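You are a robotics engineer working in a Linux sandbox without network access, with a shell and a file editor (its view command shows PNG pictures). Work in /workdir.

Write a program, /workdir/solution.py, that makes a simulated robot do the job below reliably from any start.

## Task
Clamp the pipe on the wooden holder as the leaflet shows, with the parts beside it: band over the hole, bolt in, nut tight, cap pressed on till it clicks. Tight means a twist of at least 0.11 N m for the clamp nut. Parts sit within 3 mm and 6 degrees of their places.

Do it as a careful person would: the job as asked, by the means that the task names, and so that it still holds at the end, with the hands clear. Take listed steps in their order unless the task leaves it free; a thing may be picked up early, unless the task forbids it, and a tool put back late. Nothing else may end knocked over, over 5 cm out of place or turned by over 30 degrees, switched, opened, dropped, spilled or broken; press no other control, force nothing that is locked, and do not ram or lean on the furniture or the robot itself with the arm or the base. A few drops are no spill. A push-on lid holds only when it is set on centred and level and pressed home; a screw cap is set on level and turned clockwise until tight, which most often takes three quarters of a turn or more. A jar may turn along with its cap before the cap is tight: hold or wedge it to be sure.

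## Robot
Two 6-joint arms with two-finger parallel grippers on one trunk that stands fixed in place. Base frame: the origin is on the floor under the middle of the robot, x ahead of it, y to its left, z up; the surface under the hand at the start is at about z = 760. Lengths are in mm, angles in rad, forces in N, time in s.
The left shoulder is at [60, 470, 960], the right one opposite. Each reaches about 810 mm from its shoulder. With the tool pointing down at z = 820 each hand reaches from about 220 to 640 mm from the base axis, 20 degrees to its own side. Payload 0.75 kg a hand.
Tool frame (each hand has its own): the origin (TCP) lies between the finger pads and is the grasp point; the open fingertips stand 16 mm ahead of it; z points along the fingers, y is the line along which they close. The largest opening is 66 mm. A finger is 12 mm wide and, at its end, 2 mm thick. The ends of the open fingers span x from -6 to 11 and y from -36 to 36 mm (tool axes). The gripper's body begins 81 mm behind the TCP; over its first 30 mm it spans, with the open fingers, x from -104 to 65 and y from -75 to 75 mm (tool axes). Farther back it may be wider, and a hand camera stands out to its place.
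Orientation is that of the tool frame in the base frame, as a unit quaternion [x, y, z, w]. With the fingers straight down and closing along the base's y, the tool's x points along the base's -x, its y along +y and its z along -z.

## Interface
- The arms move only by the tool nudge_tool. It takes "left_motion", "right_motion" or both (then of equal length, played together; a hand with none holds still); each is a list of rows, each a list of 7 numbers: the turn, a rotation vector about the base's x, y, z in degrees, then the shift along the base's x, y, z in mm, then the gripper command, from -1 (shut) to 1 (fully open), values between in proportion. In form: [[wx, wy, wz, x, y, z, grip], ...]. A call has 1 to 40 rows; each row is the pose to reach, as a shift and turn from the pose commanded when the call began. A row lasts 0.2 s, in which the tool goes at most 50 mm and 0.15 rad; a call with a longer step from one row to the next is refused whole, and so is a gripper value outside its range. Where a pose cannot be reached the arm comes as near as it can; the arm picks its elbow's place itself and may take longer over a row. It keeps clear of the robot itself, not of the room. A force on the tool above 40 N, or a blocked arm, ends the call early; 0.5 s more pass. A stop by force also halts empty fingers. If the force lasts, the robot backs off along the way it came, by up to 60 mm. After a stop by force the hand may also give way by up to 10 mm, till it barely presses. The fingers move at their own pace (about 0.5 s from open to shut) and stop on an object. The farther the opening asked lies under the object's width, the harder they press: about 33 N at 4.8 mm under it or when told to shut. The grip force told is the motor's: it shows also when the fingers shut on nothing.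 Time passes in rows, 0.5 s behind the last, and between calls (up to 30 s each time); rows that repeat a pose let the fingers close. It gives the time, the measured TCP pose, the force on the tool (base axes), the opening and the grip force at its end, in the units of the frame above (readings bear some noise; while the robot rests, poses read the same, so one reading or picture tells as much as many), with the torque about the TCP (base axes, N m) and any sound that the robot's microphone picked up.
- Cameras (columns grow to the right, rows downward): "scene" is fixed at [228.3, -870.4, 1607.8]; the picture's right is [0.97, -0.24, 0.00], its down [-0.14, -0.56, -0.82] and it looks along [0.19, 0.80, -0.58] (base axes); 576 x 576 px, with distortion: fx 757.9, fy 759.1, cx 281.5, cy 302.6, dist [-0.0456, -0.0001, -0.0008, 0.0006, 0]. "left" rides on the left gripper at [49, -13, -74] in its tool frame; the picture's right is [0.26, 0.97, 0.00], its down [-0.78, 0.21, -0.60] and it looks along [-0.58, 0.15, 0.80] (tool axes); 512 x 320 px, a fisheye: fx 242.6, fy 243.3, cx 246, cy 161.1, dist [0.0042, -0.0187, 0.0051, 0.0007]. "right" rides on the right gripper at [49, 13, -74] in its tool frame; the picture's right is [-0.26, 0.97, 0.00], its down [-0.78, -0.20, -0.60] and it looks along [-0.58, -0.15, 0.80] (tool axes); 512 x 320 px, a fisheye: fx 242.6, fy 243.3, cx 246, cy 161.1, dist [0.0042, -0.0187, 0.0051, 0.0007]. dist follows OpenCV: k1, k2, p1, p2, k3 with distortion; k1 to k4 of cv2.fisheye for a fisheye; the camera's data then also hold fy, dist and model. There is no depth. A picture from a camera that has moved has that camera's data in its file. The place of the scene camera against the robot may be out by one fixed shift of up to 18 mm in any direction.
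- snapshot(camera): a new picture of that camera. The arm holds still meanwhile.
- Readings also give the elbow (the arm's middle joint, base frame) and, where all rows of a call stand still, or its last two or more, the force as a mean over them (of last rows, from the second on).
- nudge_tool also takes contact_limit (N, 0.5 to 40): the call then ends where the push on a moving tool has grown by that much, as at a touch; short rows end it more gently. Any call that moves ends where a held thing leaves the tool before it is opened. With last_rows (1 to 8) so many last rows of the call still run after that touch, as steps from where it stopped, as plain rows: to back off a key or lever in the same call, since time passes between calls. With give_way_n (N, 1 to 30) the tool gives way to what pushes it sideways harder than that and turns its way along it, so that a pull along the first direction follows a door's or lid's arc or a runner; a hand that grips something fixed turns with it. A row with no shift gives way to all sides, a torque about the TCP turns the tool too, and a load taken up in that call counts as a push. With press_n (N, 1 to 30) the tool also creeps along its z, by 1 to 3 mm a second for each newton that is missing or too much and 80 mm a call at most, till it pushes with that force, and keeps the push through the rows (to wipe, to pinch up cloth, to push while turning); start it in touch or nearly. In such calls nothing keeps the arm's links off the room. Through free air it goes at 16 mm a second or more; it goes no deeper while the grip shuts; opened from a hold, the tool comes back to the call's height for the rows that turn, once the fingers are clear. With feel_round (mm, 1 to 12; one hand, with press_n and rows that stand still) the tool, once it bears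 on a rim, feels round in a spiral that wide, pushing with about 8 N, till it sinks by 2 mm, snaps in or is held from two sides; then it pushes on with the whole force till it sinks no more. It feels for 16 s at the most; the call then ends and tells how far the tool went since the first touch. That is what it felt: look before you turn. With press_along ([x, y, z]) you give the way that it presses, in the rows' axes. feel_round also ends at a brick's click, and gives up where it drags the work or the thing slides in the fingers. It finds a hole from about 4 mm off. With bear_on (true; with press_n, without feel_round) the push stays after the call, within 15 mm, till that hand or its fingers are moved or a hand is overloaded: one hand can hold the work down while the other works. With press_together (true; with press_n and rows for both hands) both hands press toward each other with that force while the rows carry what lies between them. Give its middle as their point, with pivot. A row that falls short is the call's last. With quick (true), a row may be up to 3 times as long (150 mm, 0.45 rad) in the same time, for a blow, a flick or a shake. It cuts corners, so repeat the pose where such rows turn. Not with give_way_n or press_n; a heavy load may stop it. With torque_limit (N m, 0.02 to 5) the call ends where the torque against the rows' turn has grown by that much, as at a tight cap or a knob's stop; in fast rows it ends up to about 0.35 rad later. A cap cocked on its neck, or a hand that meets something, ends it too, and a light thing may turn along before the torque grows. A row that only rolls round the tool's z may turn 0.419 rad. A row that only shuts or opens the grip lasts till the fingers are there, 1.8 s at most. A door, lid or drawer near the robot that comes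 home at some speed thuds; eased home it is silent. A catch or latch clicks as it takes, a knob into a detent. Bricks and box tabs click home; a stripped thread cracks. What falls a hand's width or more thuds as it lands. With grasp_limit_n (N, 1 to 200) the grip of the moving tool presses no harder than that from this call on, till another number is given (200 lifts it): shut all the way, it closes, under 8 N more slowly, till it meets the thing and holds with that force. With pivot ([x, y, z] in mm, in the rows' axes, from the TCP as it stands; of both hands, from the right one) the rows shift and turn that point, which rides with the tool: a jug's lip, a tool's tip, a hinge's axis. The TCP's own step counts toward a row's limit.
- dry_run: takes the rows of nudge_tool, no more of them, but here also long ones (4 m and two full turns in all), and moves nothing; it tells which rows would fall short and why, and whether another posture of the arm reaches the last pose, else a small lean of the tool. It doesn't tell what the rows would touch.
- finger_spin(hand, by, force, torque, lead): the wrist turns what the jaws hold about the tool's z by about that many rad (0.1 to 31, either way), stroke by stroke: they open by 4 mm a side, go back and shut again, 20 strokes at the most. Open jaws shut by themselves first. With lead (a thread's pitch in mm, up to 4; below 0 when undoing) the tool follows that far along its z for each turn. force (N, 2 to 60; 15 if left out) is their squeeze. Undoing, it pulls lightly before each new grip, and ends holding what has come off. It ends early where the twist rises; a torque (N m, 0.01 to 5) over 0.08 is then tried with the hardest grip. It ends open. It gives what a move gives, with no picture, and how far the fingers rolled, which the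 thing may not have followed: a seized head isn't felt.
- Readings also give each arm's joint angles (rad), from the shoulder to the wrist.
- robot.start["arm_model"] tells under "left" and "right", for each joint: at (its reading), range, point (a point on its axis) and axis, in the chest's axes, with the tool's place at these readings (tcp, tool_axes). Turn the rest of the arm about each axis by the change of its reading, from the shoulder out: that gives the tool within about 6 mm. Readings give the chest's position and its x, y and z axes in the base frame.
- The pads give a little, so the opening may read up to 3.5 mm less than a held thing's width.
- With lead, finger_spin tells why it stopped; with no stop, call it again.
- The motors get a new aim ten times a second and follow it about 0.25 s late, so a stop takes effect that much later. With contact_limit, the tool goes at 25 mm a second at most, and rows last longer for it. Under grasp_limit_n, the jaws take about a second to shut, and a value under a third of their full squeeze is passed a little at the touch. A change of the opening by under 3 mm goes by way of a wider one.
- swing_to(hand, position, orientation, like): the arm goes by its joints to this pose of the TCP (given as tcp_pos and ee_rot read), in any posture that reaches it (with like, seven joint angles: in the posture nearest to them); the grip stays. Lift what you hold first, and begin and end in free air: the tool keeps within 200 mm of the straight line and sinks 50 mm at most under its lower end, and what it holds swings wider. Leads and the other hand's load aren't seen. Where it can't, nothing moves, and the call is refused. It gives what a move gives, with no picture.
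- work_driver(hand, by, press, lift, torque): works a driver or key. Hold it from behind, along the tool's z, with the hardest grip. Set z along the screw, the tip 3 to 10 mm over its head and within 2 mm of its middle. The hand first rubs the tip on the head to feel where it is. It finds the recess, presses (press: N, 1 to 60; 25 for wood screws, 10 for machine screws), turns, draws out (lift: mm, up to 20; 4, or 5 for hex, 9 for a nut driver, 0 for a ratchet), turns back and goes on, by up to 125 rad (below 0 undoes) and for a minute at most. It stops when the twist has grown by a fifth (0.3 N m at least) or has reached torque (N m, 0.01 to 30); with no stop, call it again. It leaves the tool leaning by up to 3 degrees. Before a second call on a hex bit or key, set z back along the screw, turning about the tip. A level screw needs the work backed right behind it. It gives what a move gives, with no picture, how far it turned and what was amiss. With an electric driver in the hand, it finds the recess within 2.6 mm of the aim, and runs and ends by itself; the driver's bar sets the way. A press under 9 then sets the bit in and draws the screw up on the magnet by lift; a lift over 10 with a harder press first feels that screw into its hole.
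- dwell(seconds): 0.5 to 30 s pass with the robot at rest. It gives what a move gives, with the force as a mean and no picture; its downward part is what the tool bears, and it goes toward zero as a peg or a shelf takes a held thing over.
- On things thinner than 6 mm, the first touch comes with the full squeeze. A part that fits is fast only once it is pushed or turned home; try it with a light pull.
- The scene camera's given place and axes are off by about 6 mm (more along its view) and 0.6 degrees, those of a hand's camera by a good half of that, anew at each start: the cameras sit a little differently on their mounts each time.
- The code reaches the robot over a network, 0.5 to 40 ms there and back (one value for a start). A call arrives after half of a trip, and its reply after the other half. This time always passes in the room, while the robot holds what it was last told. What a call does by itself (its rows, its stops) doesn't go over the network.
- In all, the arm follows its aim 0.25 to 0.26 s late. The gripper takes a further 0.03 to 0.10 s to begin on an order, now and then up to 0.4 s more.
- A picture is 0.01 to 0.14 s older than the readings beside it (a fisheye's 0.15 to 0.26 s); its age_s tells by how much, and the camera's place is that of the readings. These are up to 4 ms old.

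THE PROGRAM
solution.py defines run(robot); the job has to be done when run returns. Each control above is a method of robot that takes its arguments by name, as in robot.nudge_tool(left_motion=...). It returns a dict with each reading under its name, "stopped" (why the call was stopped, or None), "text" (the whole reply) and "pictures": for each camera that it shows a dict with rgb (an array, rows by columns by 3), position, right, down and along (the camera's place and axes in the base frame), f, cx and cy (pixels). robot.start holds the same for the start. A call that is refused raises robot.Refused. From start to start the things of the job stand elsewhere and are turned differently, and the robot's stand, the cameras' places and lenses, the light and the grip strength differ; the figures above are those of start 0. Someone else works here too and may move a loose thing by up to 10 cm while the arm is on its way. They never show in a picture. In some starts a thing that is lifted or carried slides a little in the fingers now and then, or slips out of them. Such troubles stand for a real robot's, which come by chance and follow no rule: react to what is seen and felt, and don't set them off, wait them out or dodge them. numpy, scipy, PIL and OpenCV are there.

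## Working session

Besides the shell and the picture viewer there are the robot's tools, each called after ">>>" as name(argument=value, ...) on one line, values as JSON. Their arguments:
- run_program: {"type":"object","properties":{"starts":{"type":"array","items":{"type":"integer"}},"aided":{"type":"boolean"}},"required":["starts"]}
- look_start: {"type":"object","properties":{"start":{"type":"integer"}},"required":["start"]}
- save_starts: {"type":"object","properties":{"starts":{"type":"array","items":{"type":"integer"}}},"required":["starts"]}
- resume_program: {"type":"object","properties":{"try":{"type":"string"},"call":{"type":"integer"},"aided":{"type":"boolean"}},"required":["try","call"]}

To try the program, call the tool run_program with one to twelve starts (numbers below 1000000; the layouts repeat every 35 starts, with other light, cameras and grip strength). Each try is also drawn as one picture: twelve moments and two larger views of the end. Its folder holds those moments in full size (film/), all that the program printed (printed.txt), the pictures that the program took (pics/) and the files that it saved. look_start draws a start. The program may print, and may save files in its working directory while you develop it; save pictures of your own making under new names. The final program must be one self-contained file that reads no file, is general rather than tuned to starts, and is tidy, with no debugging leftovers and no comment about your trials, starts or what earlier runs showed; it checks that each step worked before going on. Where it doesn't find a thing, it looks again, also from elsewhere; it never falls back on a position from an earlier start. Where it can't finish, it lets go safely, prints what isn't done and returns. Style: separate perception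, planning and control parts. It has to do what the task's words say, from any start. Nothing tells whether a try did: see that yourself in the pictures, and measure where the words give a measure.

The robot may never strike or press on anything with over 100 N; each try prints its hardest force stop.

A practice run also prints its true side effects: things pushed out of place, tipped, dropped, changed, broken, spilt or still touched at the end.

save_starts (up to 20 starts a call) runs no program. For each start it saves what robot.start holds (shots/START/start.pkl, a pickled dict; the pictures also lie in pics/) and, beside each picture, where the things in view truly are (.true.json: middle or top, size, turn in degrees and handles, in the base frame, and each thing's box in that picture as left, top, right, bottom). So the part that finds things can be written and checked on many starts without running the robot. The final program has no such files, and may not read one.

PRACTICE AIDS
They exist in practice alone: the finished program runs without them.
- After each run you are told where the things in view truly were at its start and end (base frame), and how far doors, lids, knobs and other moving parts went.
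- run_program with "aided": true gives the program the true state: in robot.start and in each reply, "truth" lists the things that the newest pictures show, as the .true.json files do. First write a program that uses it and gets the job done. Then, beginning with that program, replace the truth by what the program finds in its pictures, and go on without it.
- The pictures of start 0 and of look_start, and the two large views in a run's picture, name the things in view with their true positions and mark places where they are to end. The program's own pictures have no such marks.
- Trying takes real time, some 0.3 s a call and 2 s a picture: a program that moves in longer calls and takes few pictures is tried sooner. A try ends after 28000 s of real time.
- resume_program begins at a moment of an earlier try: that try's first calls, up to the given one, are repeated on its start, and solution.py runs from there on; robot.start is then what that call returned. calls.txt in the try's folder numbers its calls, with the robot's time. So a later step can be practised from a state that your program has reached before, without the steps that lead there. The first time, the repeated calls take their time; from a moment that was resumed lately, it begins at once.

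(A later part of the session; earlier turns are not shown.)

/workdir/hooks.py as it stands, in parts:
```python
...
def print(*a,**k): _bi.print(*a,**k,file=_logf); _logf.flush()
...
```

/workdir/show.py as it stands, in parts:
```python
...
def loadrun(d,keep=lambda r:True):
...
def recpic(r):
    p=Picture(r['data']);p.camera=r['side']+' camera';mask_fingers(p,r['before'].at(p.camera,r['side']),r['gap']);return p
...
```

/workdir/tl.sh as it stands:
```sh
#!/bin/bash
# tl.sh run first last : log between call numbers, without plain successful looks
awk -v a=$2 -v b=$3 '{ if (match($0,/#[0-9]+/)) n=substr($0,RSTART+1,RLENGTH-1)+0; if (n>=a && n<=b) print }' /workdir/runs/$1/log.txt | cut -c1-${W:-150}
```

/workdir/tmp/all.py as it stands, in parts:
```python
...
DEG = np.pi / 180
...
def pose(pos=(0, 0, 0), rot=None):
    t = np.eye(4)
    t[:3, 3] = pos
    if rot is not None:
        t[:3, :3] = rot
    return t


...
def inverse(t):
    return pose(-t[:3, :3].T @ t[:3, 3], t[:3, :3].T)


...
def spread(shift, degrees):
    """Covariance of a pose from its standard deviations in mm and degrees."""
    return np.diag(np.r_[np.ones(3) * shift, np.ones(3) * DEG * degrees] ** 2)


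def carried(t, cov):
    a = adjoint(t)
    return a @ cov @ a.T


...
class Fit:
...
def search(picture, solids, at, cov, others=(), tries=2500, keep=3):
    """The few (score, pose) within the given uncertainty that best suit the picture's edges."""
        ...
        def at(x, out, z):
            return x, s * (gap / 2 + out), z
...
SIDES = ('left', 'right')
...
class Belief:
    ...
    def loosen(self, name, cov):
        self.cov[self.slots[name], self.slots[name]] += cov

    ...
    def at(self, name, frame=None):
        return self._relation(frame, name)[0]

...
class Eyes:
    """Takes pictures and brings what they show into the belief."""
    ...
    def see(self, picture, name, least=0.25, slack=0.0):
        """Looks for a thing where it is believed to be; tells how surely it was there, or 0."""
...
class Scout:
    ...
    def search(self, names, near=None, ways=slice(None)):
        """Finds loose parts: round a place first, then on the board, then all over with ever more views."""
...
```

```bash
cd /workdir && W=150 ./tl.sh 026_start44 484 660 | grep -v -E "holder ok| band | bolt | nut " | cut -c1-135| awk 'NR<=120'
```

```text
  #484 r cap ok 0.41 n41 d1.8/3 (-149.7 13.0 35.8) t3 y31 E(0.0 -1.7 0.3) T t1 y109 slip(0 2 -0 -0 -3 -0)
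SLIP_ON  #484 t1447
  #486 r cap ok 0.53 n42 d0.6/0 (-1.0 -97.0 54.7) t77 y-74 E(0.3 -2.4 1.8) T t80 y1 slip(0 2 -0 -0 -2 -0)
  #488 r cap ok 0.59 n42 d0.4/0 (-0.1 -96.9 55.1) t77 y-74 E(0.2 -2.3 2.2) T t80 y1 slip(-0 2 -0 -0 -2 -0)
  #489 l cap ok 0.32 n82 d1.5/0 (0.2 -96.5 54.3) t77 y-75 E(0.4 -2.0 1.4) T t80 y1 slip(0 2 -0 0 -3 0)
  #490 line r (1.4 -0.1 -0.3)(-0.1 -0.7 -0.1) F(-9 -7 2) tip(2.9 -101.1 52.0)
  #491 r cap ok 0.56 n42 d0.4/0 (1.9 -88.4 55.2) t77 y-74 E(1.2 -1.8 1.3) T t80 y1 slip(0 2 -0 -1 -3 0)
  #492 l cap ok 0.31 n68 d0.5/0 (1.9 -88.2 54.8) t77 y-74 E(1.2 -1.7 0.9) T t80 y1 slip(0 2 -0 -0 -3 0)
  #499 settle r False n7 q2 1.13 (1.7 -0.9 1.0)(0.2 -0.5 -0.1) F(4 3 -2)
  #500 line r (13.8 -18.8 -7.7)(-1.3 -0.5 -1.5) F(-4 -9 4) tip(15.4 -93.7 36.4)
  #501 r cap ok 0.37 n41 d0.4/2 (14.6 -81.8 41.8) t91 y-75 E(0.8 -1.6 -0.4) T t99 y1 slip(0 2 -0 -1 -0 0)
  #502 l cap ok 0.38 n33 d0.2/0 (14.6 -81.7 41.7) t91 y-75 E(0.8 -1.5 -0.5) T t99 y1 slip(0 2 -0 -1 -0 0)
  #503 line r (1.9 0.1 1.5)(0.0 -0.7 0.0) F(1 0 -4) tip(3.2 -104.1 54.5)
  #504 r cap ok 0.37 n42 d0.3/1 (2.0 -90.8 56.6) t78 y-74 E(1.4 -1.3 0.4) T t85 y2 slip(0 2 -0 -1 1 0)
  #505 l cap ok 0.31 n71 d0.3/0 (2.1 -90.7 56.5) t78 y-74 E(1.5 -1.2 0.3) T t85 y2 slip(0 2 -0 -1 1 0)
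  #506 line r (0.3 0.9 0.4)(-0.2 -0.4 0.1) F(-6 -5 2) tip(1.6 -100.5 53.5)
  #507 r cap ok 0.39 n42 d0.2/1 (0.0 -87.3 55.7) t77 y-74 E(0.4 -1.7 0.6) T t84 y2 slip(0 1 -0 -0 2 -0)
  #508 l cap ok 0.33 n68 d0.1/0 (0.1 -87.2 55.7) t77 y-74 E(0.5 -1.7 0.6) T t84 y2 slip(0 1 -0 -0 2 -0)
  #509 line r (0.6 -5.7 -0.9)(-0.5 -0.5 0.6) F(-6 -10 9) tip(1.9 -81.3 43.8)
  #510 r cap ok 0.27 n42 d0.3/1 (0.4 -69.3 48.9) t91 y-74 E(1.9 -2.1 -0.2) T t96 y2 slip(-0 2 -0 -0 3 -0)
  #511 l cap ok 0.37 n53 d0.2/0 (0.5 -69.3 49.1) t91 y-73 E(2.1 -2.1 -0.1) T t96 y2 slip(-0 2 -0 -0 3 -0)
  #512 nudge_tool: stopped in row 4 (right hand): the force on the tool passed its limit at 40 N (the readings are from after the stop)
  #512 line r (0.1 -9.3 -0.2)(-0.4 -0.2 1.3) F(1 0 1) tip(1.5 -80.2 44.5)
Setback: the cap ran into something.
FREE_HANDS  #512 t1532
BACK_OUT  #512 t1532
  #514 line r (-0.8 0.2 -2.9)(0.0 0.3 -0.4) F(10 9 -4) tip(0.6 -108.4 41.6)
LAY_ASIDE right #514 t1537
PUT_DOWN right #514 t1537
  #517 r cap ok 0.51 n42 d0.6/1 (-149.6 -2.3 22.4) t2 y30 E(0.5 -1.0 0.9) T t3 y107 slip(-0 2 -0 -0 1 -0)
  #518 line r (-2.0 0.0 -1.6)(0.7 0.2 -0.4) F(-4 -11 2) tip(-147.3 1.5 17.7)
  #519 line r (1.3 -0.2 3.3)(0.5 -0.2 -0.8) F(-1 -3 6) tip(-146.0 1.3 13.6)
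  #520 line r (0.6 1.4 3.4)(0.8 -0.4 -0.3) F(0 -0 5) tip(-145.4 2.7 13.8)
  #521 line r (0.7 0.5 3.3)(0.9 -0.3 -0.7) F(0 0 6) tip(-144.7 3.2 13.8)
TAKE_STOCK cap #525 t1573
  #531 review {'band': np.True_, 'bolt': np.True_, 'nut': np.True_}
FIT_CAP  #531 t1589
INSPECT cap #531 t1589
  #533 l cap ok 0.54 n65 d2.3/0 (-148.0 2.5 0.4) t0 y30 E(0.2 0.3 0.9) T t0 y105
  #533 plan cap ('right', 5, False)
PICK right cap #533 t1596
  #537 r cap ok 0.52 n66 d2.1/0 (-148.2 1.7 0.4) t0 y30 E(0.1 -0.6 0.9) T t0 y105
  #539 r cap ok 0.40 n65 d0.4/0 (-148.3 1.5 0.4) t0 y30 E(0.0 -0.7 0.9) T t0 y105
  #542 r cap ok 0.27 n65 d0.3/0 (-148.3 1.5 0.4) t0 y30 E(-0.1 -0.8 0.9) T t0 y105
  #543 step r (0.1 1.3 1.1)(1.5 -1.0 -0.4) F(0 -0 3) tip(-143.0 5.9 14.0)
  #548 settle r False n5 q2 1.11 (0.0 0.3 1.8)(1.3 -1.1 -0.6) F(-0 -1 -1)
  #549 set_gap r 32.0 f 33.2
  #551 r cap ok 0.43 n42 d2.3/3 (-147.2 3.5 37.1) t3 y30 E(-0.5 -1.1 0.5) T t2 y105 slip(1 1 2 -1 -2 -0)
SLIP_ON  #551 t1624
  #553 r cap ok 0.54 n42 d0.4/1 (-0.3 -96.8 54.3) t76 y-75 E(0.0 -2.2 2.6) T t79 y0 slip(1 1 2 0 -3 -0)
  #555 r cap ok 0.63 n41 d0.2/1 (0.7 -96.7 54.3) t76 y-75 E(-0.0 -2.1 2.5) T t79 y0 slip(1 1 2 0 -3 -0)
  #556 l cap ok 0.32 n82 d1.5/0 (0.7 -96.4 53.3) t76 y-75 E(-0.1 -1.8 1.6) T t79 y0 slip(2 1 1 1 -3 -0)
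  #557 line r (1.1 -1.3 -2.0)(-0.5 -0.2 -0.4) F(-9 -7 2) tip(2.8 -103.8 49.3)
  #558 r cap ok 0.62 n41 d0.3/1 (1.7 -89.6 53.0) t76 y-75 E(1.0 -2.0 1.3) T t80 y0 slip(2 1 1 0 -3 0)
  #559 l cap ok 0.37 n67 d0.3/0 (1.9 -89.5 53.0) t76 y-75 E(1.2 -1.9 1.2) T t80 y0 slip(2 1 1 1 -3 0)
  #563 settle r True n4 q2 1.10 (1.1 -1.5 0.2)(-0.1 0.2 -0.6) F(4 4 -2)
  #564 line r (13.4 -18.6 -7.7)(-1.2 0.3 -1.6) F(-1 -7 2) tip(15.2 -94.7 35.0)
  #565 r cap ok 0.32 n42 d0.4/3 (14.1 -81.3 41.6) t91 y-75 E(1.4 -1.1 0.3) T t100 y2 slip(2 1 1 0 -1 0)
  #566 l cap ok 0.36 n37 d0.4/0 (13.9 -81.3 41.3) t91 y-76 E(1.1 -1.1 0.1) T t100 y2 slip(2 1 1 0 -1 0)
  #567 line r (1.6 -2.2 -0.7)(0.1 -0.0 -0.7) F(1 -0 -4) tip(3.1 -108.0 51.4)
  #568 r cap ok 0.34 n42 d0.4/2 (1.7 -93.0 54.6) t79 y-75 E(1.0 -1.5 0.2) T t86 y2 slip(2 0 1 1 1 0)
  #569 l cap ok 0.29 n71 d0.3/0 (1.8 -93.0 54.8) t79 y-75 E(1.2 -1.5 0.4) T t86 y2 slip(2 0 1 1 1 0)
  #570 line r (1.7 -0.6 -2.2)(-0.2 0.1 -0.5) F(-10 -9 3) tip(3.2 -103.7 50.1)
  #571 r cap ok 0.37 n42 d0.4/1 (1.5 -88.8 53.1) t77 y-75 E(0.8 -1.3 0.0) T t84 y2 slip(1 0 1 1 2 0)
  #572 l cap ok 0.34 n68 d0.3/0 (1.6 -88.8 53.3) t77 y-75 E(0.9 -1.3 0.2) T t84 y2 slip(1 0 1 1 2 0)
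  #573 settle r True n1 q2 1.06 (0.7 -1.2 -1.1)(0.9 0.4 -0.2) F(-1 0 -1)
  #574 line r (2.5 -11.2 -9.3)(-1.4 0.7 -0.2) F(-6 -9 6) tip(4.2 -88.2 33.9)
  #575 r cap NO 0.15 n31 d0.0/0 (3.1 -74.2 40.1) t88 y-76 E(2.3 -0.0 -1.5) T t115 y7 slip(1 0 1 1 2 0)
  #576 l cap NO 0.13 n38 d0.0/0 (3.1 -74.2 40.1) t88 y-76 E(2.3 -0.0 -1.5) T t115 y7 slip(1 0 1 1 2 0)
  #575 r cap ok 0.43 n31 d2.8/9 (3.5 -77.0 40.5) t80 y-72 E(3.8 -2.6 0.7) T t115 y7 slip(1 1 4 -5 -5 0)
  #577 line r (-0.7 0.0 -1.8)(-0.4 0.4 -0.3) F(6 5 -5) tip(1.1 -102.9 48.1)
  #578 r cap ok 0.26 n40 d2.3/3 (-0.3 -90.0 55.2) t74 y-75 E(2.1 -1.3 3.0) T t110 y8 slip(-1 1 4 -0 -8 0)
  #579 l cap NO 0.17 n71 d0.0/0 (-0.3 -90.0 55.2) t74 y-75 E(2.1 -1.3 3.0) T t110 y8 slip(-1 1 4 -0 -8 0)
  #580 line r (-0.5 0.0 -0.7)(-0.2 0.0 -0.4) F(0 2 3) tip(2.0 -100.2 46.5)
  #581 r cap ok 0.29 n40 d0.6/0 (-0.1 -88.2 54.1) t76 y-75 E(1.1 -2.6 2.3) T t113 y9 slip(-1 1 3 1 -8 0)
  #582 l cap NO 0.17 n68 d0.0/0 (-0.1 -88.2 54.1) t76 y-75 E(1.1 -2.6 2.3) T t113 y9 slip(-1 1 3 1 -8 0)
  #584 settle r True n2 q2 1.14 (0.3 -1.6 -1.1)(-0.4 -0.0 -0.8) F(2 1 -1)
  #585 line r (2.6 -10.8 -8.3)(-1.3 0.2 0.0) F(-13 -15 6) tip(5.1 -84.0 31.0)
  #586 r cap ok 0.25 n31 d0.7/1 (2.1 -74.5 41.1) t87 y-75 E(0.4 -3.3 1.7) T t127 y9 slip(-1 0 4 1 -9 0)
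  #587 l cap NO 0.10 n38 d0.0/0 (2.1 -74.5 41.1) t87 y-75 E(0.4 -3.3 1.7) T t127 y9 slip(-1 0 4 1 -9 0)
  #588 line r (1.9 -3.1 -2.3)(-0.1 0.4 -0.6) F(-1 0 -5) tip(4.4 -105.5 44.8)
  #589 r cap NO 0.20 n41 d0.0/0 (2.3 -93.9 52.6) t77 y-76 E(0.5 -2.4 2.7) T t117 y9 slip(-1 0 4 1 -9 0)
  #590 l cap NO 0.18 n68 d0.0/0 (2.3 -93.9 52.6) t77 y-76 E(0.5 -2.4 2.7) T t117 y9 slip(-1 0 4 1 -9 0)
  #589 r cap NO 0.26 n29 d0.0/0 (2.3 -93.9 52.6) t77 y-76 E(0.5 -2.4 2.7) T t117 y9 slip(-1 0 4 1 -9 0)
  #590 l cap NO 0.35 n62 d0.0/0 (2.3 -93.9 52.6) t77 y-76 E(0.5 -2.4 2.7) T t117 y9 slip(-1 0 4 1 -9 0)
  #591 line r (1.8 -2.1 -1.3)(-0.1 0.2 -0.6) F(-7 -7 3) tip(4.3 -101.6 45.8)
  #592 r cap ok 0.28 n41 d0.8/3 (2.6 -90.0 54.5) t75 y-77 E(0.5 -2.3 4.1) T t117 y9 slip(-1 1 4 1 -12 0)
  #593 l cap NO 0.16 n68 d0.0/0 (2.6 -90.0 54.5) t75 y-77 E(0.5 -2.3 4.1) T t117 y9 slip(-1 1 4 1 -12 0)
  #600 settle r False n7 q2 1.15 (1.6 -2.9 -0.7)(-1.5 0.2 -0.7) F(2 2 -2)
  #601 line r (2.9 -11.0 -8.3)(-2.0 0.1 -0.1) F(-15 -17 16) tip(5.8 -83.1 29.9)
  #602 r cap ok 0.33 n31 d0.7/1 (2.1 -74.2 41.0) t87 y-75 E(0.3 -3.0 2.7) T t131 y10 slip(-1 -0 4 1 -13 0)
  #603 l cap NO 0.08 n38 d0.0/0 (2.1 -74.2 41.0) t87 y-75 E(0.3 -3.0 2.7) T t131 y10 slip(-1 -0 4 1 -13 0)
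  #604 line r (1.1 -2.4 -1.8)(-0.3 0.3 -0.4) F(4 4 -5) tip(3.9 -104.2 44.1)
Setback: the cap did not go onto the pipe.
FREE_HANDS  #604 t1771
BACK_OUT  #604 t1771
  #606 line r (1.2 0.1 -0.5)(-0.3 -0.1 0.0) F(8 6 -6) tip(5.1 -106.9 43.6)
LAY_ASIDE right #606 t1773
PUT_DOWN right #606 t1773
  #609 r cap NO 0.22 n40 d0.0/0 (-149.4 -31.5 25.0) t0 y45 E(-1.1 -3.8 2.5) T t45 y124 slip(-1 0 4 1 -13 0)
  #609 r cap NO 0.31 n41 d0.0/0 (-149.4 -31.5 25.0) t0 y45 E(-1.1 -3.8 2.5) T t45 y124 slip(-1 0 4 1 -13 0)
  #610 line r (1.1 1.3 2.3)(0.6 -0.3 -0.1) F(2 2 4) tip(-140.2 -21.9 18.0)
  #613 settle r True n3 q2 1.16 (1.5 1.7 3.2)(1.0 0.2 -0.3) F(1 1 -1)
  #614 line r (1.7 3.1 11.1)(1.3 -0.2 -0.5) F(-4 -8 10) tip(-138.3 -18.5 17.9)
  #615 line r (2.0 3.1 11.0)(1.2 -0.6 -0.2) F(-2 -2 10) tip(-136.3 -15.3 18.0)
  #616 line r (3.2 2.7 10.2)(1.2 -0.6 -0.5) F(-1 -1 9) tip(-133.1 -12.5 17.4)
TAKE_STOCK cap #620 t1818
  #626 review {'band': np.True_, 'bolt': np.True_, 'nut': np.True_}
FIT_CAP  #626 t1836
INSPECT cap #626 t1836
  #628 l cap NO 0.03 n65 d0.0/0 (-141.2 -19.3 0.3) t0 y46 E(-2.9 -15.6 -3.2) T t90 y136
SEARCH  #628 t1843
  #645 find cap 0.65 ('(-129 3 17)', 'T', '(-138 -4 17)') n7
INSPECT cap #645 t1889
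  #647 l cap ok 0.43 n48 d2.2/4 (-129.7 4.3 17.0) t90 y-133 E(-0.7 -1.8 0.0) T t90 y136
  #647 plan cap ('left', 15, False)
PICK left cap #647 t1895
  #650 l cap ok 0.52 n66 d2.0/0 (-129.2 3.8 17.0) t90 y46 E(-0.3 -2.3 0.1) T t90 y136
  #652 l cap ok 0.43 n65 d1.0/0 (-129.2 3.9 17.1) t90 y46 E(-0.2 -2.2 0.1) T t90 y136
  #655 l cap ok 0.48 n65 d0.6/0 (-129.1 3.8 17.1) t90 y46 E(-0.1 -2.3 0.2) T t90 y136
```

```bash
cd /workdir && cat > tmp/s2.py <<'EOF'
import re,glob,sys,collections,numpy as np
S=collections.defaultdict(list)
for d in sorted(glob.glob('/workdir/runs/02[0-9]_start*')+glob.glob('/workdir/runs/03*_start*')):
    ph=None
    for l in open(d+'/log.txt'):
        m=re.match('([A-Z_]+) ',l)
        if m and m.group(1) not in('MOVED',): ph=m.group(1)
        m=re.search(r'#(\d+) (\w) (band|bolt|nut|cap) (ok|NO) ([\d.]+) n(\d+) d(\S+)/\S+ \((.*?)\) \S+ \S+ E\((.*?)\) T t(\d+)',l)
        if m and ph in('INSPECT','PICK') and 'slip' not in l:
            e=np.linalg.norm(np.float64(m.group(9).split())-[1.2,-.7,0]);z=float(m.group(8).split()[2])
            if z>36: continue
            k='true' if e<5 else 'false' if e>12 else 'mid'
            S[m.group(3),ph,k].append((float(m.group(5)),int(m.group(6)),d.split('/')[-1].replace('_start','/')+'#'+m.group(1)))
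for k in sorted(S):
    v=sorted(S[k]);a=np.array([x[0] for x in v])
    print(k,len(v),np.percentile(a,[0,2,10,50,90,100]).round(2), ' '.join('%.2f(n%d)%s'%x for x in (v[:4] if k[2]=='true' else v[::-1][:6])))
EOF
python3 tmp/s2.py
```

```text
('band', 'INSPECT', 'false') 17 [0.14 0.15 0.37 0.52 0.53 0.53] 0.53(n49)025/16#172 0.53(n49)025/16#154 0.53(n48)025/16#175 0.53(n46)025/16#151 0.53(n46)025/16#148 0.52(n49)025/16#187
('band', 'INSPECT', 'true') 89 [0.26 0.27 0.28 0.39 0.45 0.53] 0.26(n206)026/38#120 0.26(n210)026/38#192 0.27(n205)026/38#228 0.27(n208)026/38#174
('band', 'PICK', 'true') 207 [0.28 0.3  0.34 0.38 0.46 0.52] 0.28(n126)025/19#42 0.29(n108)026/45#132 0.29(n172)025/19#39 0.30(n165)021/2#41
('bolt', 'INSPECT', 'false') 26 [0.   0.03 0.06 0.15 0.26 0.42] 0.42(n18)025/23#255 0.37(n20)025/23#284 0.27(n10)025/23#286 0.24(n37)020/27#212 0.23(n42)025/23#857 0.20(n60)024/22#458
('bolt', 'INSPECT', 'true') 217 [0.27 0.31 0.38 0.48 0.54 0.61] 0.27(n67)024/22#302 0.28(n67)024/22#328 0.29(n67)024/22#354 0.29(n67)024/22#541
('bolt', 'PICK', 'true') 156 [0.3  0.33 0.4  0.46 0.54 0.64] 0.30(n69)025/13#165 0.31(n69)024/22#550 0.33(n67)024/22#584 0.33(n69)024/22#553
('cap', 'INSPECT', 'false') 23 [0.03 0.03 0.09 0.3  0.35 0.44] 0.44(n24)025/13#874 0.37(n24)025/13#892 0.35(n55)025/13#865 0.35(n29)025/13#884 0.33(n55)025/13#983 0.33(n52)025/13#605
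('cap', 'INSPECT', 'true') 53 [0.23 0.34 0.4  0.51 0.55 0.58] 0.23(n65)026/35#773 0.34(n65)026/35#1009 0.35(n65)026/35#1145 0.37(n89)023/25#451
('cap', 'PICK', 'false') 4 [0.05 0.05 0.05 0.08 0.13 0.14] 0.14(n32)025/13#896 0.10(n39)025/13#879 0.05(n58)024/2#863 0.05(n35)025/13#888
('cap', 'PICK', 'true') 150 [0.23 0.27 0.32 0.49 0.67 0.74] 0.23(n65)021/4#360 0.23(n66)026/39#383 0.25(n65)021/14#323 0.27(n65)022/25#501
('nut', 'INSPECT', 'false') 12 [0.07 0.07 0.08 0.13 0.15 0.16] 0.16(n68)021/25#499 0.15(n68)023/6#177 0.15(n68)022/2#670 0.14(n68)025/17#189 0.14(n60)024/1#214 0.13(n68)022/2#766
('nut', 'INSPECT', 'true') 86 [0.33 0.4  0.42 0.47 0.55 0.59] 0.33(n68)025/13#268 0.39(n68)024/8#163 0.40(n68)020/3#215 0.40(n68)024/22#650
('nut', 'PICK', 'true') 129 [0.37 0.39 0.42 0.5  0.54 0.58] 0.37(n68)023/6#240 0.37(n68)025/13#275 0.39(n68)023/12#289 0.39(n68)024/22#655
```

```bash
cd /workdir && cat src/d_kinematics.py | sed -n 1,70p; sed -n 95,172p src/c_models.py
```

```text
# ======================================================================================
# Geometry of the arms
# ======================================================================================

SIDES = ('left', 'right')
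SHOULDERS = {'left': np.array([60.0, 470, 960]), 'right': np.array([60.0, -470, 960])}
UPPER_ARM, FOREARM, HAND = np.array([59.55, 0, 300]), 300.0, 199.7
STRAIGHTEST = 0.42   # the elbow is never told to go straighter
JOINT_LOW = np.array([-2.9, -1.7, 0.53, -2.2, 0.15, -2.95])
JOINT_HIGH = np.array([2.9, 1.195, 2.75, 2.2, 2.1, 2.95])
DOWN = np.diag([-1.0, 1.0, -1.0])


def other_side(side):
    return SIDES[1 - SIDES.index(side)]


def joints_of(side, reply):
    """The six joint angles of a reply, signed alike for both arms."""
    q = np.array(reply[side + '_joint angles'], float)[[0, 1, 3, 4, 5, 6]]
    return q * (-1, 1, 1, -1, 1, -1) if side == 'left' else q


def chain(side, q):
    """The tool's pose, the joints' places, and each joint's motion as (shift, turn) columns."""
    at, rot, places, axes = SHOULDERS[side], np.eye(3), [], []
    for angle, axis, link in zip(q, (Z, Y, Y, Z, Y, Z),
                                 (0 * Z, UPPER_ARM, FOREARM * Z, 0 * Z, 0 * Z, HAND * Z)):
        places.append(at)
        axes.append(rot @ axis)
        rot = rot @ turn(axis * angle)
        at = at + rot @ link
    return pose(at, rot), np.array(places), np.hstack([np.cross(places, axes), axes]).T


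def forward(side, q):
    return chain(side, q)[0]


def solve(side, tools):
    """Joint angles for one tool pose or a stack of them; beyond reach, the nearest."""
    tools = np.asarray(tools)
    rot = tools[..., :3, :3]
    x, y, z = np.moveaxis(tools[..., :3, 3] - HAND * rot[..., 2] - SHOULDERS[side], -1, 0)
    waist, out = np.arctan2(y, x), np.hypot(x, y)
    upper, skewed = np.linalg.norm(UPPER_ARM), np.arctan2(UPPER_ARM[0], UPPER_ARM[2])
    bend = np.arccos(np.clip((out ** 2 + z ** 2 - upper ** 2 - FOREARM ** 2)
                             / (2 * upper * FOREARM), -1, np.cos(STRAIGHTEST - skewed)))
    lean = np.arctan2(out, z) - np.arctan2(FOREARM * np.sin(bend), upper + FOREARM * np.cos(bend))
    c, s, cw, sw = np.cos(lean + bend), np.sin(lean + bend), np.cos(waist), np.sin(waist)
    forearm = np.array([[cw * c, sw * c, -s], [-sw, cw, 0 * c], [cw * s, sw * s, c]])
    m = np.moveaxis(forearm, (0, 1), (-2, -1)) @ rot
    return np.stack([waist, lean - skewed, bend + skewed, np.arctan2(m[..., 1, 2], m[..., 0, 2]),
                     np.arccos(np.clip(m[..., 2, 2], -1, 1)),
                     np.arctan2(m[..., 2, 1], -m[..., 2, 0])], -1)


def heading_of(tool):
    """How far a downward hand is turned from DOWN, counterclockwise."""
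    return np.arctan2(-tool[0, 1], tool[1, 1])


def joint_room(q):
    """How far the nearest joint is from the end of its useful range; below 0 out of reach."""
    return np.minimum(q - JOINT_LOW, JOINT_HIGH - q).min(-1)
            box((SLOT_END, -14.5), (-LUG_HALF, LUG_HALF), (z0, z1), skip=(1, 3), **style),
            box((SLOT_END, -27), (-5.2, 5.2), (z0, z1), skip=(0, 1, 2), **style)]


BAND = [Cylinder(15.4, -38, 38, ALONG_Y, PALE, 3), *forked_lug(4.9, LUG_TOP, 1.0),
        *forked_lug(-LUG_TOP, -4.9, 0.7)]


def hexagon(across):
    a = np.arange(6) * np.pi / 3
    return across / np.sqrt(3) * np.c_[np.cos(a), np.sin(a)]


# The small parts stand on the origins of their frames.
CAP_R, CAP_H, NUT_H, BOLT_H = 16.5, 27.0, 8.3, 30.0
CAP = [Cylinder(CAP_R, 0, CAP_H - 2.3, None, PALE, 3), Stroke(circle(0, 0, 0, 13.5, 24), Z, DARK, 3)]
NUT = [Prism(hexagon(14.3), 0, NUT_H, None, PALE, 2), *(Stroke(circle(0, 0, z, 4.8, 16), Z, DARK) for z in (0, NUT_H))]
BOLT = [Cylinder(10, 2.5, 5, None, PALE, 2.5, sides=False),
        box((-4.8, 4.8), (-4.8, 4.8), (5, 10), weight=0),
        Cylinder(4.7, 10, BOLT_H - 1, None, PALE, 2, rims=(False, False)),
        Stroke(circle(0, 0, BOLT_H, 3.8, 16), Z, PALE, 1.5)]
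SOCKET = [Cylinder(9.5, 0, 63, None, PLAIN, 4, 0.6, rims=(True, False)),
          Stroke(circle(0, 0, 64, 9.3, 20), Z, PALE, 2.5)]

PAGE = pose((-72, 0, 2)) @ spin(Y, 30 * DEG) @ pose(rot=np.array([-Y, Z, -X]).T)
LEAFLET = [Stroke(apply(PAGE, [(x, y, 0) for x, y in corners]), PAGE[:3, 2], kind, 12, weight)
           for corners, kind, weight in (
               ([(-151, 0), (151, 0), (151, 212), (-151, 212), (-151, 0)], PALE, 1.0),
               ([(-140, 88), (140, 88)], PLAIN, 0.5))]
LEAFLET.append(Hull([(x, y, z) for x, z in ((-70, 0), (76, 0), (35, 184)) for y in (-150, 150)]))

BOLT_X, BOLT_Z = SLOT_END - 6, BLOCK_Z + 1   # where the bolt stands when it is home in the slots
NUT_SEAT = PIPE_Z + LUG_TOP
THREAD_START = BOLT_Z + BOLT_H - 1.2         # the nut's height when it has just caught the thread
CAP_DEPTH = 18.6                             # how far the cap goes over the pipe
MOUTHS = {'band': pose(38 * Y), 'cap': spin(X, -np.pi / 2)}   # each with its y out of the part


def on_pipe(name, depth, rise=0.0, nose=0.0):
    """A part with its mouth so far over the pipe's end, raised, and tipped down."""
    return pose((0, PIPE_END + depth, PIPE_Z + rise)) @ spin(X, -nose * DEG) @ inverse(MOUTHS[name])


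def depth_on_pipe(name, place):
    return (place @ MOUTHS[name])[1, 3] - PIPE_END


def is_on_pipe(name, place, depth):
    """Whether a part is in line with the pipe, and so far over its end."""
    mouth = place @ MOUTHS[name]
    return depth_on_pipe(name, place) > depth and np.hypot(mouth[0, 3], mouth[2, 3] - PIPE_Z) < 6 \
        and mouth[1, 1] > np.cos(16 * DEG)


SHAPES = {'holder': HOLDER, 'leaflet': LEAFLET, 'band': BAND, 'bolt': BOLT, 'nut': NUT, 'cap': CAP,
          'socket': SOCKET}
LOOSE = ('band', 'cap', 'socket', 'bolt', 'nut')

# The ways in which each part rests on the table, the usual one first, each with the number of
# directions that it takes to try them all.
RESTS = {
    'band': [(pose((0, 0, 15.3)) @ spin(Y, -11 * DEG), 12)],
    'bolt': [(np.eye(4), 1), (pose((-12, 0, 10.6)) @ spin(Y, 101.4 * DEG), 12)],
    'nut': [(np.eye(4), 1), (pose((0, NUT_H / 2, 7.15)) @ spin(X, np.pi / 2), 12)],
    'cap': [(np.eye(4), 1), (pose((-CAP_H / 2, 0, CAP_R)) @ spin(Y, np.pi / 2), 12),
            (pose(CAP_H * Z) @ spin(Y, np.pi), 1)],
    'socket': [(np.eye(4), 1)],
}


def resting_poses(name, x, y, z=TABLE_Z, ways=slice(None)):
    return [pose((x, y, z)) @ spin(Z, 2 * np.pi * k / count) @ rest
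            for rest, count in RESTS[name][ways] for k in range(count)]


def sliding(at, shift, degrees):
    """The covariance of a thing that rests on a level surface, in its own axes."""
    return carried(pose(rot=at[:3, :3].T), spread((shift, shift, 0.2), np.array([0.25, 0.25, degrees])))
```

```bash
cd /workdir && cat > tmp/c1.py <<'EOF'
import sys;sys.path.insert(0,'/workdir')
from show import *
import copy
class A: pass
def eyes_of(r):
    B=copy.deepcopy(r['before']);arms={s:A() for s in SIDES}
    for s in SIDES: arms[s].gap=r['gaps'][s];arms[s].holding=r['holding'][s]
    return Eyes(None,B,arms)
def pic_of(r):
    p=recpic(r);p.side=r['side'];p.joints=r['before'].joints[r['side']];return p
def tilt(B): return np.arccos(B.at('cap','holder')[2,2])/DEG
if __name__=='__main__':
  R=loadrun('/workdir/runs/'+sys.argv[1],lambda x:'slip_on' in x['where'] and 'cap' in x['holding'].values() and x['no']<int(sys.argv[2]))
  for a,b in zip(R,R[1:]):
    if b['no']!=a['no']+1 or a['holding'][a['side']]!='cap' or 'cap' not in b['truth']: continue
    o='%d T%d B%.0f:'%(a['no'],b['truth']['cap']['tilt'],tilt(b['before']))
    for deg,order in((0,1),(6,1),(6,-1),(12,-1)):
        E=eyes_of(b);B=E.belief;P=[pic_of(a),pic_of(b)]
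        for p in P: E.see(p,'holder')
        pads=inverse(B.values['cap'])@pose(10*Z)
        B.loosen('cap',spread(.3,1)+carried(pads,spread(np.array((0.5,0,0.5))*(deg>0),np.array((0,deg,0)))))
        s=[E.see(p,'cap') for p in P[::order]]
        o+=' | %.0f (%.2f %.2f)'%(tilt(B),*s[::order])
    print(o)
EOF
./py tmp/c1.py 026_start44 610
```

```text
408 T76 B75: | 73 (0.55 0.31) | 73 (0.57 0.32) | 69 (0.40 0.32) | 69 (0.40 0.32)
411 T80 B77: | 77 (0.47 0.32) | 76 (0.50 0.33) | 74 (0.40 0.35) | 73 (0.39 0.36)
414 T99 B89: | 91 (0.34 0.38) | 94 (0.57 0.34) | 94 (0.45 0.56) | 94 (0.45 0.57)
417 T85 B77: | 78 (0.39 0.34) | 81 (0.52 0.31) | 81 (0.40 0.41) | 81 (0.41 0.43)
420 T83 B77: | 78 (0.35 0.34) | 79 (0.50 0.33) | 80 (0.42 0.38) | 80 (0.41 0.39)
424 T97 B89: | 90 (0.38 0.40) | 92 (0.55 0.33) | 92 (0.43 0.52) | 92 (0.43 0.53)
427 T85 B77: | 78 (0.39 0.33) | 80 (0.46 0.30) | 83 (0.46 0.40) | 83 (0.45 0.40)
430 T84 B77: | 77 (0.35 0.31) | 79 (0.42 0.27) | 83 (0.42 0.36) | 83 (0.42 0.37)
433 T97 B89: | 90 (0.40 0.39) | 92 (0.49 0.38) | 91 (0.42 0.54) | 91 (0.41 0.53)
436 T85 B77: | 78 (0.38 0.31) | 80 (0.46 0.28) | 81 (0.39 0.31) | 81 (0.39 0.33)
439 T84 B77: | 77 (0.38 0.29) | 79 (0.43 0.31) | 80 (0.42 0.33) | 80 (0.42 0.36)
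444 T98 B89: | 88 (0.40 0.31) | 89 (0.44 0.27) | 96 (0.51 0.53) | 97 (0.52 0.54)
488 T80 B77: | 77 (0.59 0.32) | 77 (0.59 0.32) | 75 (0.47 0.29) | 75 (0.46 0.29)
491 T80 B77: | 77 (0.56 0.32) | 77 (0.57 0.31) | 76 (0.47 0.36) | 76 (0.47 0.36)
501 T99 B89: | 91 (0.37 0.39) | 95 (0.62 0.28) | 93 (0.49 0.37) | 95 (0.55 0.38)
504 T85 B77: | 78 (0.37 0.30) | 81 (0.54 0.00) | 79 (0.40 0.30) | 79 (0.41 0.31)
507 T84 B77: | 77 (0.38 0.33) | 79 (0.49 0.28) | 78 (0.39 0.33) | 78 (0.39 0.33)
510 T96 B89: | 91 (0.27 0.36) | 92 (0.41 0.30) | 92 (0.33 0.41) | 92 (0.33 0.42)
555 T79 B76: | 76 (0.63 0.33) | 76 (0.63 0.33) | 74 (0.53 0.30) | 74 (0.50 0.30)
558 T80 B77: | 76 (0.62 0.37) | 76 (0.63 0.37) | 77 (0.61 0.39) | 77 (0.61 0.39)
565 T100 B89: | 91 (0.32 0.38) | 95 (0.59 0.32) | 93 (0.41 0.44) | 93 (0.41 0.44)
568 T86 B77: | 79 (0.34 0.29) | 81 (0.56 0.26) | 80 (0.41 0.32) | 80 (0.42 0.32)
571 T84 B77: | 77 (0.37 0.34) | 79 (0.56 0.31) | 78 (0.43 0.37) | 79 (0.44 0.36)
575 T115 B89: | 88 (0.00 0.00) | 88 (0.00 0.00) | 88 (0.00 0.00) | 115 (0.54 0.26)
578 T110 B77: | 74 (0.28 0.00) | 104 (0.34 0.39) | 102 (0.30 0.36) | 105 (0.30 0.39)
581 T113 B77: | 76 (0.30 0.00) | 74 (0.31 0.00) | 100 (0.26 0.38) | 102 (0.30 0.39)
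586 T127 B89: | 87 (0.26 0.00) | 84 (0.33 0.00) | 84 (0.33 0.00) | 89 (0.00 0.00)
589 T117 B77: | 77 (0.00 0.00) | 103 (0.41 0.34) | 101 (0.32 0.35) | 103 (0.36 0.37)
592 T117 B77: | 75 (0.27 0.00) | 71 (0.33 0.00) | 102 (0.28 0.36) | 104 (0.32 0.38)
602 T131 B88: | 87 (0.32 0.00) | 85 (0.34 0.00) | 85 (0.34 0.00) | 88 (0.00 0.00)
```

```bash
cd /workdir && python3 tmp/s1.py band 022 | cut -c1-120
```

```text
022/11 11 l at(-0.7 -125.4 61.8) E(-0.4 -0.5 -0.2) T13/-1 st(-0.6 0.4 0.1) -> (-1.7 -3.0 0.2) -1 -1
022/12 12 r at(-1.1 -125.6 61.6) E(0.2 -1.1 -0.4) T15/2 st(0.5 -0.3 -1.1) -> (0.8 -1.1 0.8)
022/12 12 r at(0.1 0.4 49.4) E(1.4 -0.9 -0.8) T0/0 st(0.6 -0.8 0.5) -> (-0.1 -0.6 -0.2)
022/2 2 r at(0.1 -127.3 61.1) E(0.4 -1.6 0.2) T15/1 st(0.7 -1.9 -2.1) -> (0.5 -0.3 -0.2)
022/25 25 l at(-0.3 -125.4 56.6) E(1.0 -0.7 -0.1) T168/180 st(-0.1 0.6 1.1) -> (-0.1 -3.8 0.2) -0
022/25 25 l at(0.0 -0.4 49.3) E(3.3 -1.7 -8.5) T180/180 st(0.7 2.4 -0.6) -> (-2.5 -14.7 3.8) -0
022/34 34 l at(-1.6 -124.9 61.9) E(0.7 -0.9 -1.1) T12/-2 st(-0.1 -0.5 -0.4) -> (-0.6 -0.2 -1.3) -1
022/34 34 l at(0.1 -0.0 49.3) E(4.2 -0.3 -9.7) T0/0 st(-0.8 -0.2 -0.4) -> (-0.4 -4.0 0.1)
022/5 5 r at(-0.1 -127.5 61.9) E(1.2 -0.9 -1.1) T15/2 st(0.5 -1.3 -0.4) -> (1.4 -1.6 -0.6)
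022/5 5 r at(-0.2 -0.2 49.2) E(4.0 -0.6 -10.0) T0/0 st(0.5 -3.0 -1.1) -> (0.4 -3.1 0.1)
023/11 11 l at(0.4 -123.7 62.4) E(-2.3 -0.9 0.3) T13/0 st(None) -> (-3.0 -5.7 1.5)
023/11 11 l at(-0.1 -1.1 49.3) E(1.2 -0.4 -0.4) T0/0 st(0.1 1.3 -0.0) -> (0.1 -2.4 2.2)
023/12 12 r at(-0.5 -126.4 61.1) E(0.8 -1.8 0.3) T14/1 st(0.7 -1.5 -1.8) -> (1.5 -1.8 0.3)
023/12 12 r at(-0.0 0.3 49.4) E(4.3 -1.0 -9.9) T0/0 st(1.1 -0.1 1.9) -> (0.6 -0.5 0.2)
023/2 2 r at(1.4 -126.9 62.3) E(0.7 -1.2 -0.5) T16/1 st(0.5 -1.7 -0.3) -> (0.8 -1.5 0.2)
023/25 25 l at(0.3 -124.8 61.4) E(-0.4 -0.9 -0.6) T15/0 st(-1.6 -0.1 -0.1) -> (-0.9 -3.1 0.7)
023/25 25 l at(-0.0 -2.4 49.3) E(4.2 -1.8 -10.0) T0/0 st(-0.8 -0.0 -1.6) -> (-0.3 -2.0 0.4)
023/5 5 r at(-0.2 -124.5 63.5) E(1.1 -1.8 -0.5) T16/2 st(None) -> (1.1 -3.6 0.1)
023/5 5 r at(-0.1 0.8 49.2) E(1.2 -0.5 -0.6) T0/0 st(-0.3 -1.4 -0.9) -> (0.5 -3.8 -0.0)
023/6 6 r at(0.1 -126.3 62.4) E(1.4 -0.7 -0.5) T14/1 st(0.4 -1.9 -0.6) -> (0.2 -1.6 -1.4)
023/6 6 r at(0.1 0.5 49.4) E(1.4 -0.8 -0.5) T0/0 st(0.9 -3.0 -1.0) -> (0.1 -1.3 -0.1)
024/1 1 l at(0.4 -124.5 60.7) E(1.7 -0.9 0.7) T12/0 st(0.6 -0.3 1.1) -> (-0.1 -1.3 0.4)
024/1 1 r at(0.1 -0.4 49.4) E(1.4 -0.7 -0.2) T0/0 st(None) -> (0.1 -2.9 1.0)
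024/12 12 r at(-1.9 -125.7 60.8) E(0.4 -1.2 1.1) T15/1 st(0.1 -0.4 -2.0) -> (1.5 -1.4 1.4)
024/2 2 r at(2.1 -126.5 63.5) E(1.4 -1.5 -0.3) T14/0 st(1.4 0.2 -0.4) -> (0.5 0.4 -1.1)
024/2 2 r at(0.1 -0.2 49.4) E(1.4 -0.5 -0.3) T0/0 st(0.8 -2.9 0.2) -> (0.9 -2.5 0.3)
024/22 22 l at(0.4 -123.4 61.8) E(1.7 -1.9 0.7) T13/0 st(0.4 -0.4 -1.3) -> (0.3 0.1 0.7)
024/22 22 r at(0.0 -1.0 49.2) E(1.3 -1.3 -0.5) T0/0 st(-0.2 -1.6 -1.6) -> (0.4 -3.6 2.1)
024/7 7 r at(-0.9 -126.2 63.0) E(0.4 -2.3 -1.1) T15/0 st(-0.6 -2.0 0.1) -> (0.7 -1.0 -0.1)
024/7 7 r at(0.2 0.2 49.4) E(4.4 -0.1 -9.7) T0/0 st(0.6 -1.7 -0.7) -> (0.5 -3.5 0.4)
024/8 8 r at(-3.3 -125.5 61.3) E(0.0 -0.5 -0.8) T16/0 st(1.3 1.1 -1.1) -> (0.9 -1.9 2.0)
024/8 8 r at(-0.0 -0.9 49.3) E(1.3 -0.2 -0.3) T0/0 st(-0.2 -2.1 -1.3) -> (0.9 -1.2 0.3)
025/13 13 r at(-0.7 -125.8 61.9) E(0.6 -0.9 0.0) T15/0 st(0.4 -0.8 -0.2) -> (0.8 -0.8 0.1)
025/17 17 l at(-1.1 -124.0 60.4) E(2.2 -0.2 -0.0) T12/0 st(-0.3 -2.7 -0.8) -> (0.5 1.1 0.2)
025/17 17 r at(0.1 -0.1 49.5) E(1.4 -0.4 -0.4) T0/0 st(0.6 -0.8 -0.9) -> (0.2 -1.4 1.0)
025/19 19 r at(-0.5 -125.9 61.4) E(0.8 0.4 -0.7) T14/0 st(-0.0 -0.2 -1.7) -> (-0.1 -1.4 0.2)
025/19 19 r at(0.1 -0.1 49.4) E(1.4 -0.3 -0.3) T0/0 st(None) -> (0.2 -5.2 0.3)
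025/23 23 r at(-0.5 -126.7 62.0) E(0.8 -1.9 -0.9) T13/1 st(0.5 -2.6 -1.3) -> (1.2 -0.6 -0.6)
025/29 29 l at(0.4 -123.5 59.7) E(1.7 -1.0 0.7) T11/1 st(0.2 0.9 -0.7) -> (0.4 0.0 0.3)
025/29 29 r at(-0.0 -0.6 49.3) E(1.3 -0.8 -0.4) T0/0 st(None) -> (0.5 -2.0 1.1)
026/35 0 l at(0.4 -124.9 61.5) E(1.7 -1.3 1.0) T11/0 st(0.6 1.7 0.8) -> (0.2 0.0 0.6)
026/39 4 l at(0.3 -124.8 61.1) E(0.6 -0.2 0.9) T11/1 st(-0.0 1.5 -0.6) -> (0.1 -3.3 1.4)
026/39 4 l at(0.0 -1.8 49.3) E(3.6 -1.1 -9.0) T0/0 st(1.0 0.7 0.1) -> (-0.3 -1.4 0.8)
026/44 9 l at(1.9 -124.7 60.5) E(1.2 -0.1 0.4) T12/0 st(0.3 -0.3 -1.2) -> (0.4 -0.1 0.5)
026/44 9 r at(-0.0 -1.8 49.3) E(1.3 -1.0 -0.9) T0/0 st(None) -> (15.7 -18.9 -6.3) 16 15 15
026/44 9 r at(-0.0 -1.4 49.3) E(1.3 -0.7 -0.4) T0/0 st(1.7 -0.9 1.0) -> (13.8 -18.8 -7.7) 1
026/44 9 r at(0.1 -1.3 49.4) E(1.4 -0.6 -0.2) T0/0 st(1.1 -1.5 0.2) -> (13.4 -18.6 -7.7) 2 3 3
026/44 9 l at(-0.1 -13.2 49.3) E(2.6 -12.5 -7.2) T0/0 st(-1.6 -1.9 -0.2) -> (-11.7 -19.1 6.1) -13 -11 -12
026/44 9 l at(-0.1 -9.3 49.3) E(3.1 -8.5 -8.4) T0/0 st(-0.9 -2.6 -0.5) -> (-11.1 -19.5 6.0) -13 -12 -13
026/44 9 l at(-0.1 -1.8 49.3) E(1.2 -1.1 -0.1) T0/0 st(None) -> (-12.4 -19.6 5.3) -12 -12 -12
026/44 9 l at(-0.1 -3.2 49.3) E(2.6 -2.4 -7.2) T0/0 st(-2.1 -0.7 1.1) -> (-12.4 -19.5 6.7) -12 -12 -12
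026/44 9 l at(-0.1 -2.8 49.3) E(1.2 -2.0 0.2) T0/0 st(-1.6 0.1 0.7) -> (-12.0 -19.3 6.0) -13 -12 -12
026/45 10 l at(1.2 -123.7 60.7) E(0.5 -0.1 1.6) T12/0 st(-0.1 -0.4 -0.9) -> (-0.6 -6.0 0.0)
026/45 10 r at(0.1 -1.3 49.4) E(1.4 -0.5 -0.3) T0/0 st(1.7 0.3 1.1) -> (-0.2 -1.1 0.8)
026/49 14 l at(-2.0 -125.0 60.8) E(-0.7 -0.4 -0.4) T14/1 st(0.9 0.2 0.0) -> (0.0 -0.5 0.7)
026/49 14 l at(-0.0 -8.3 49.3) E(2.6 -8.6 -7.2) T0/0 st(0.6 0.7 -1.1) -> (-0.2 -0.4 0.9)
```

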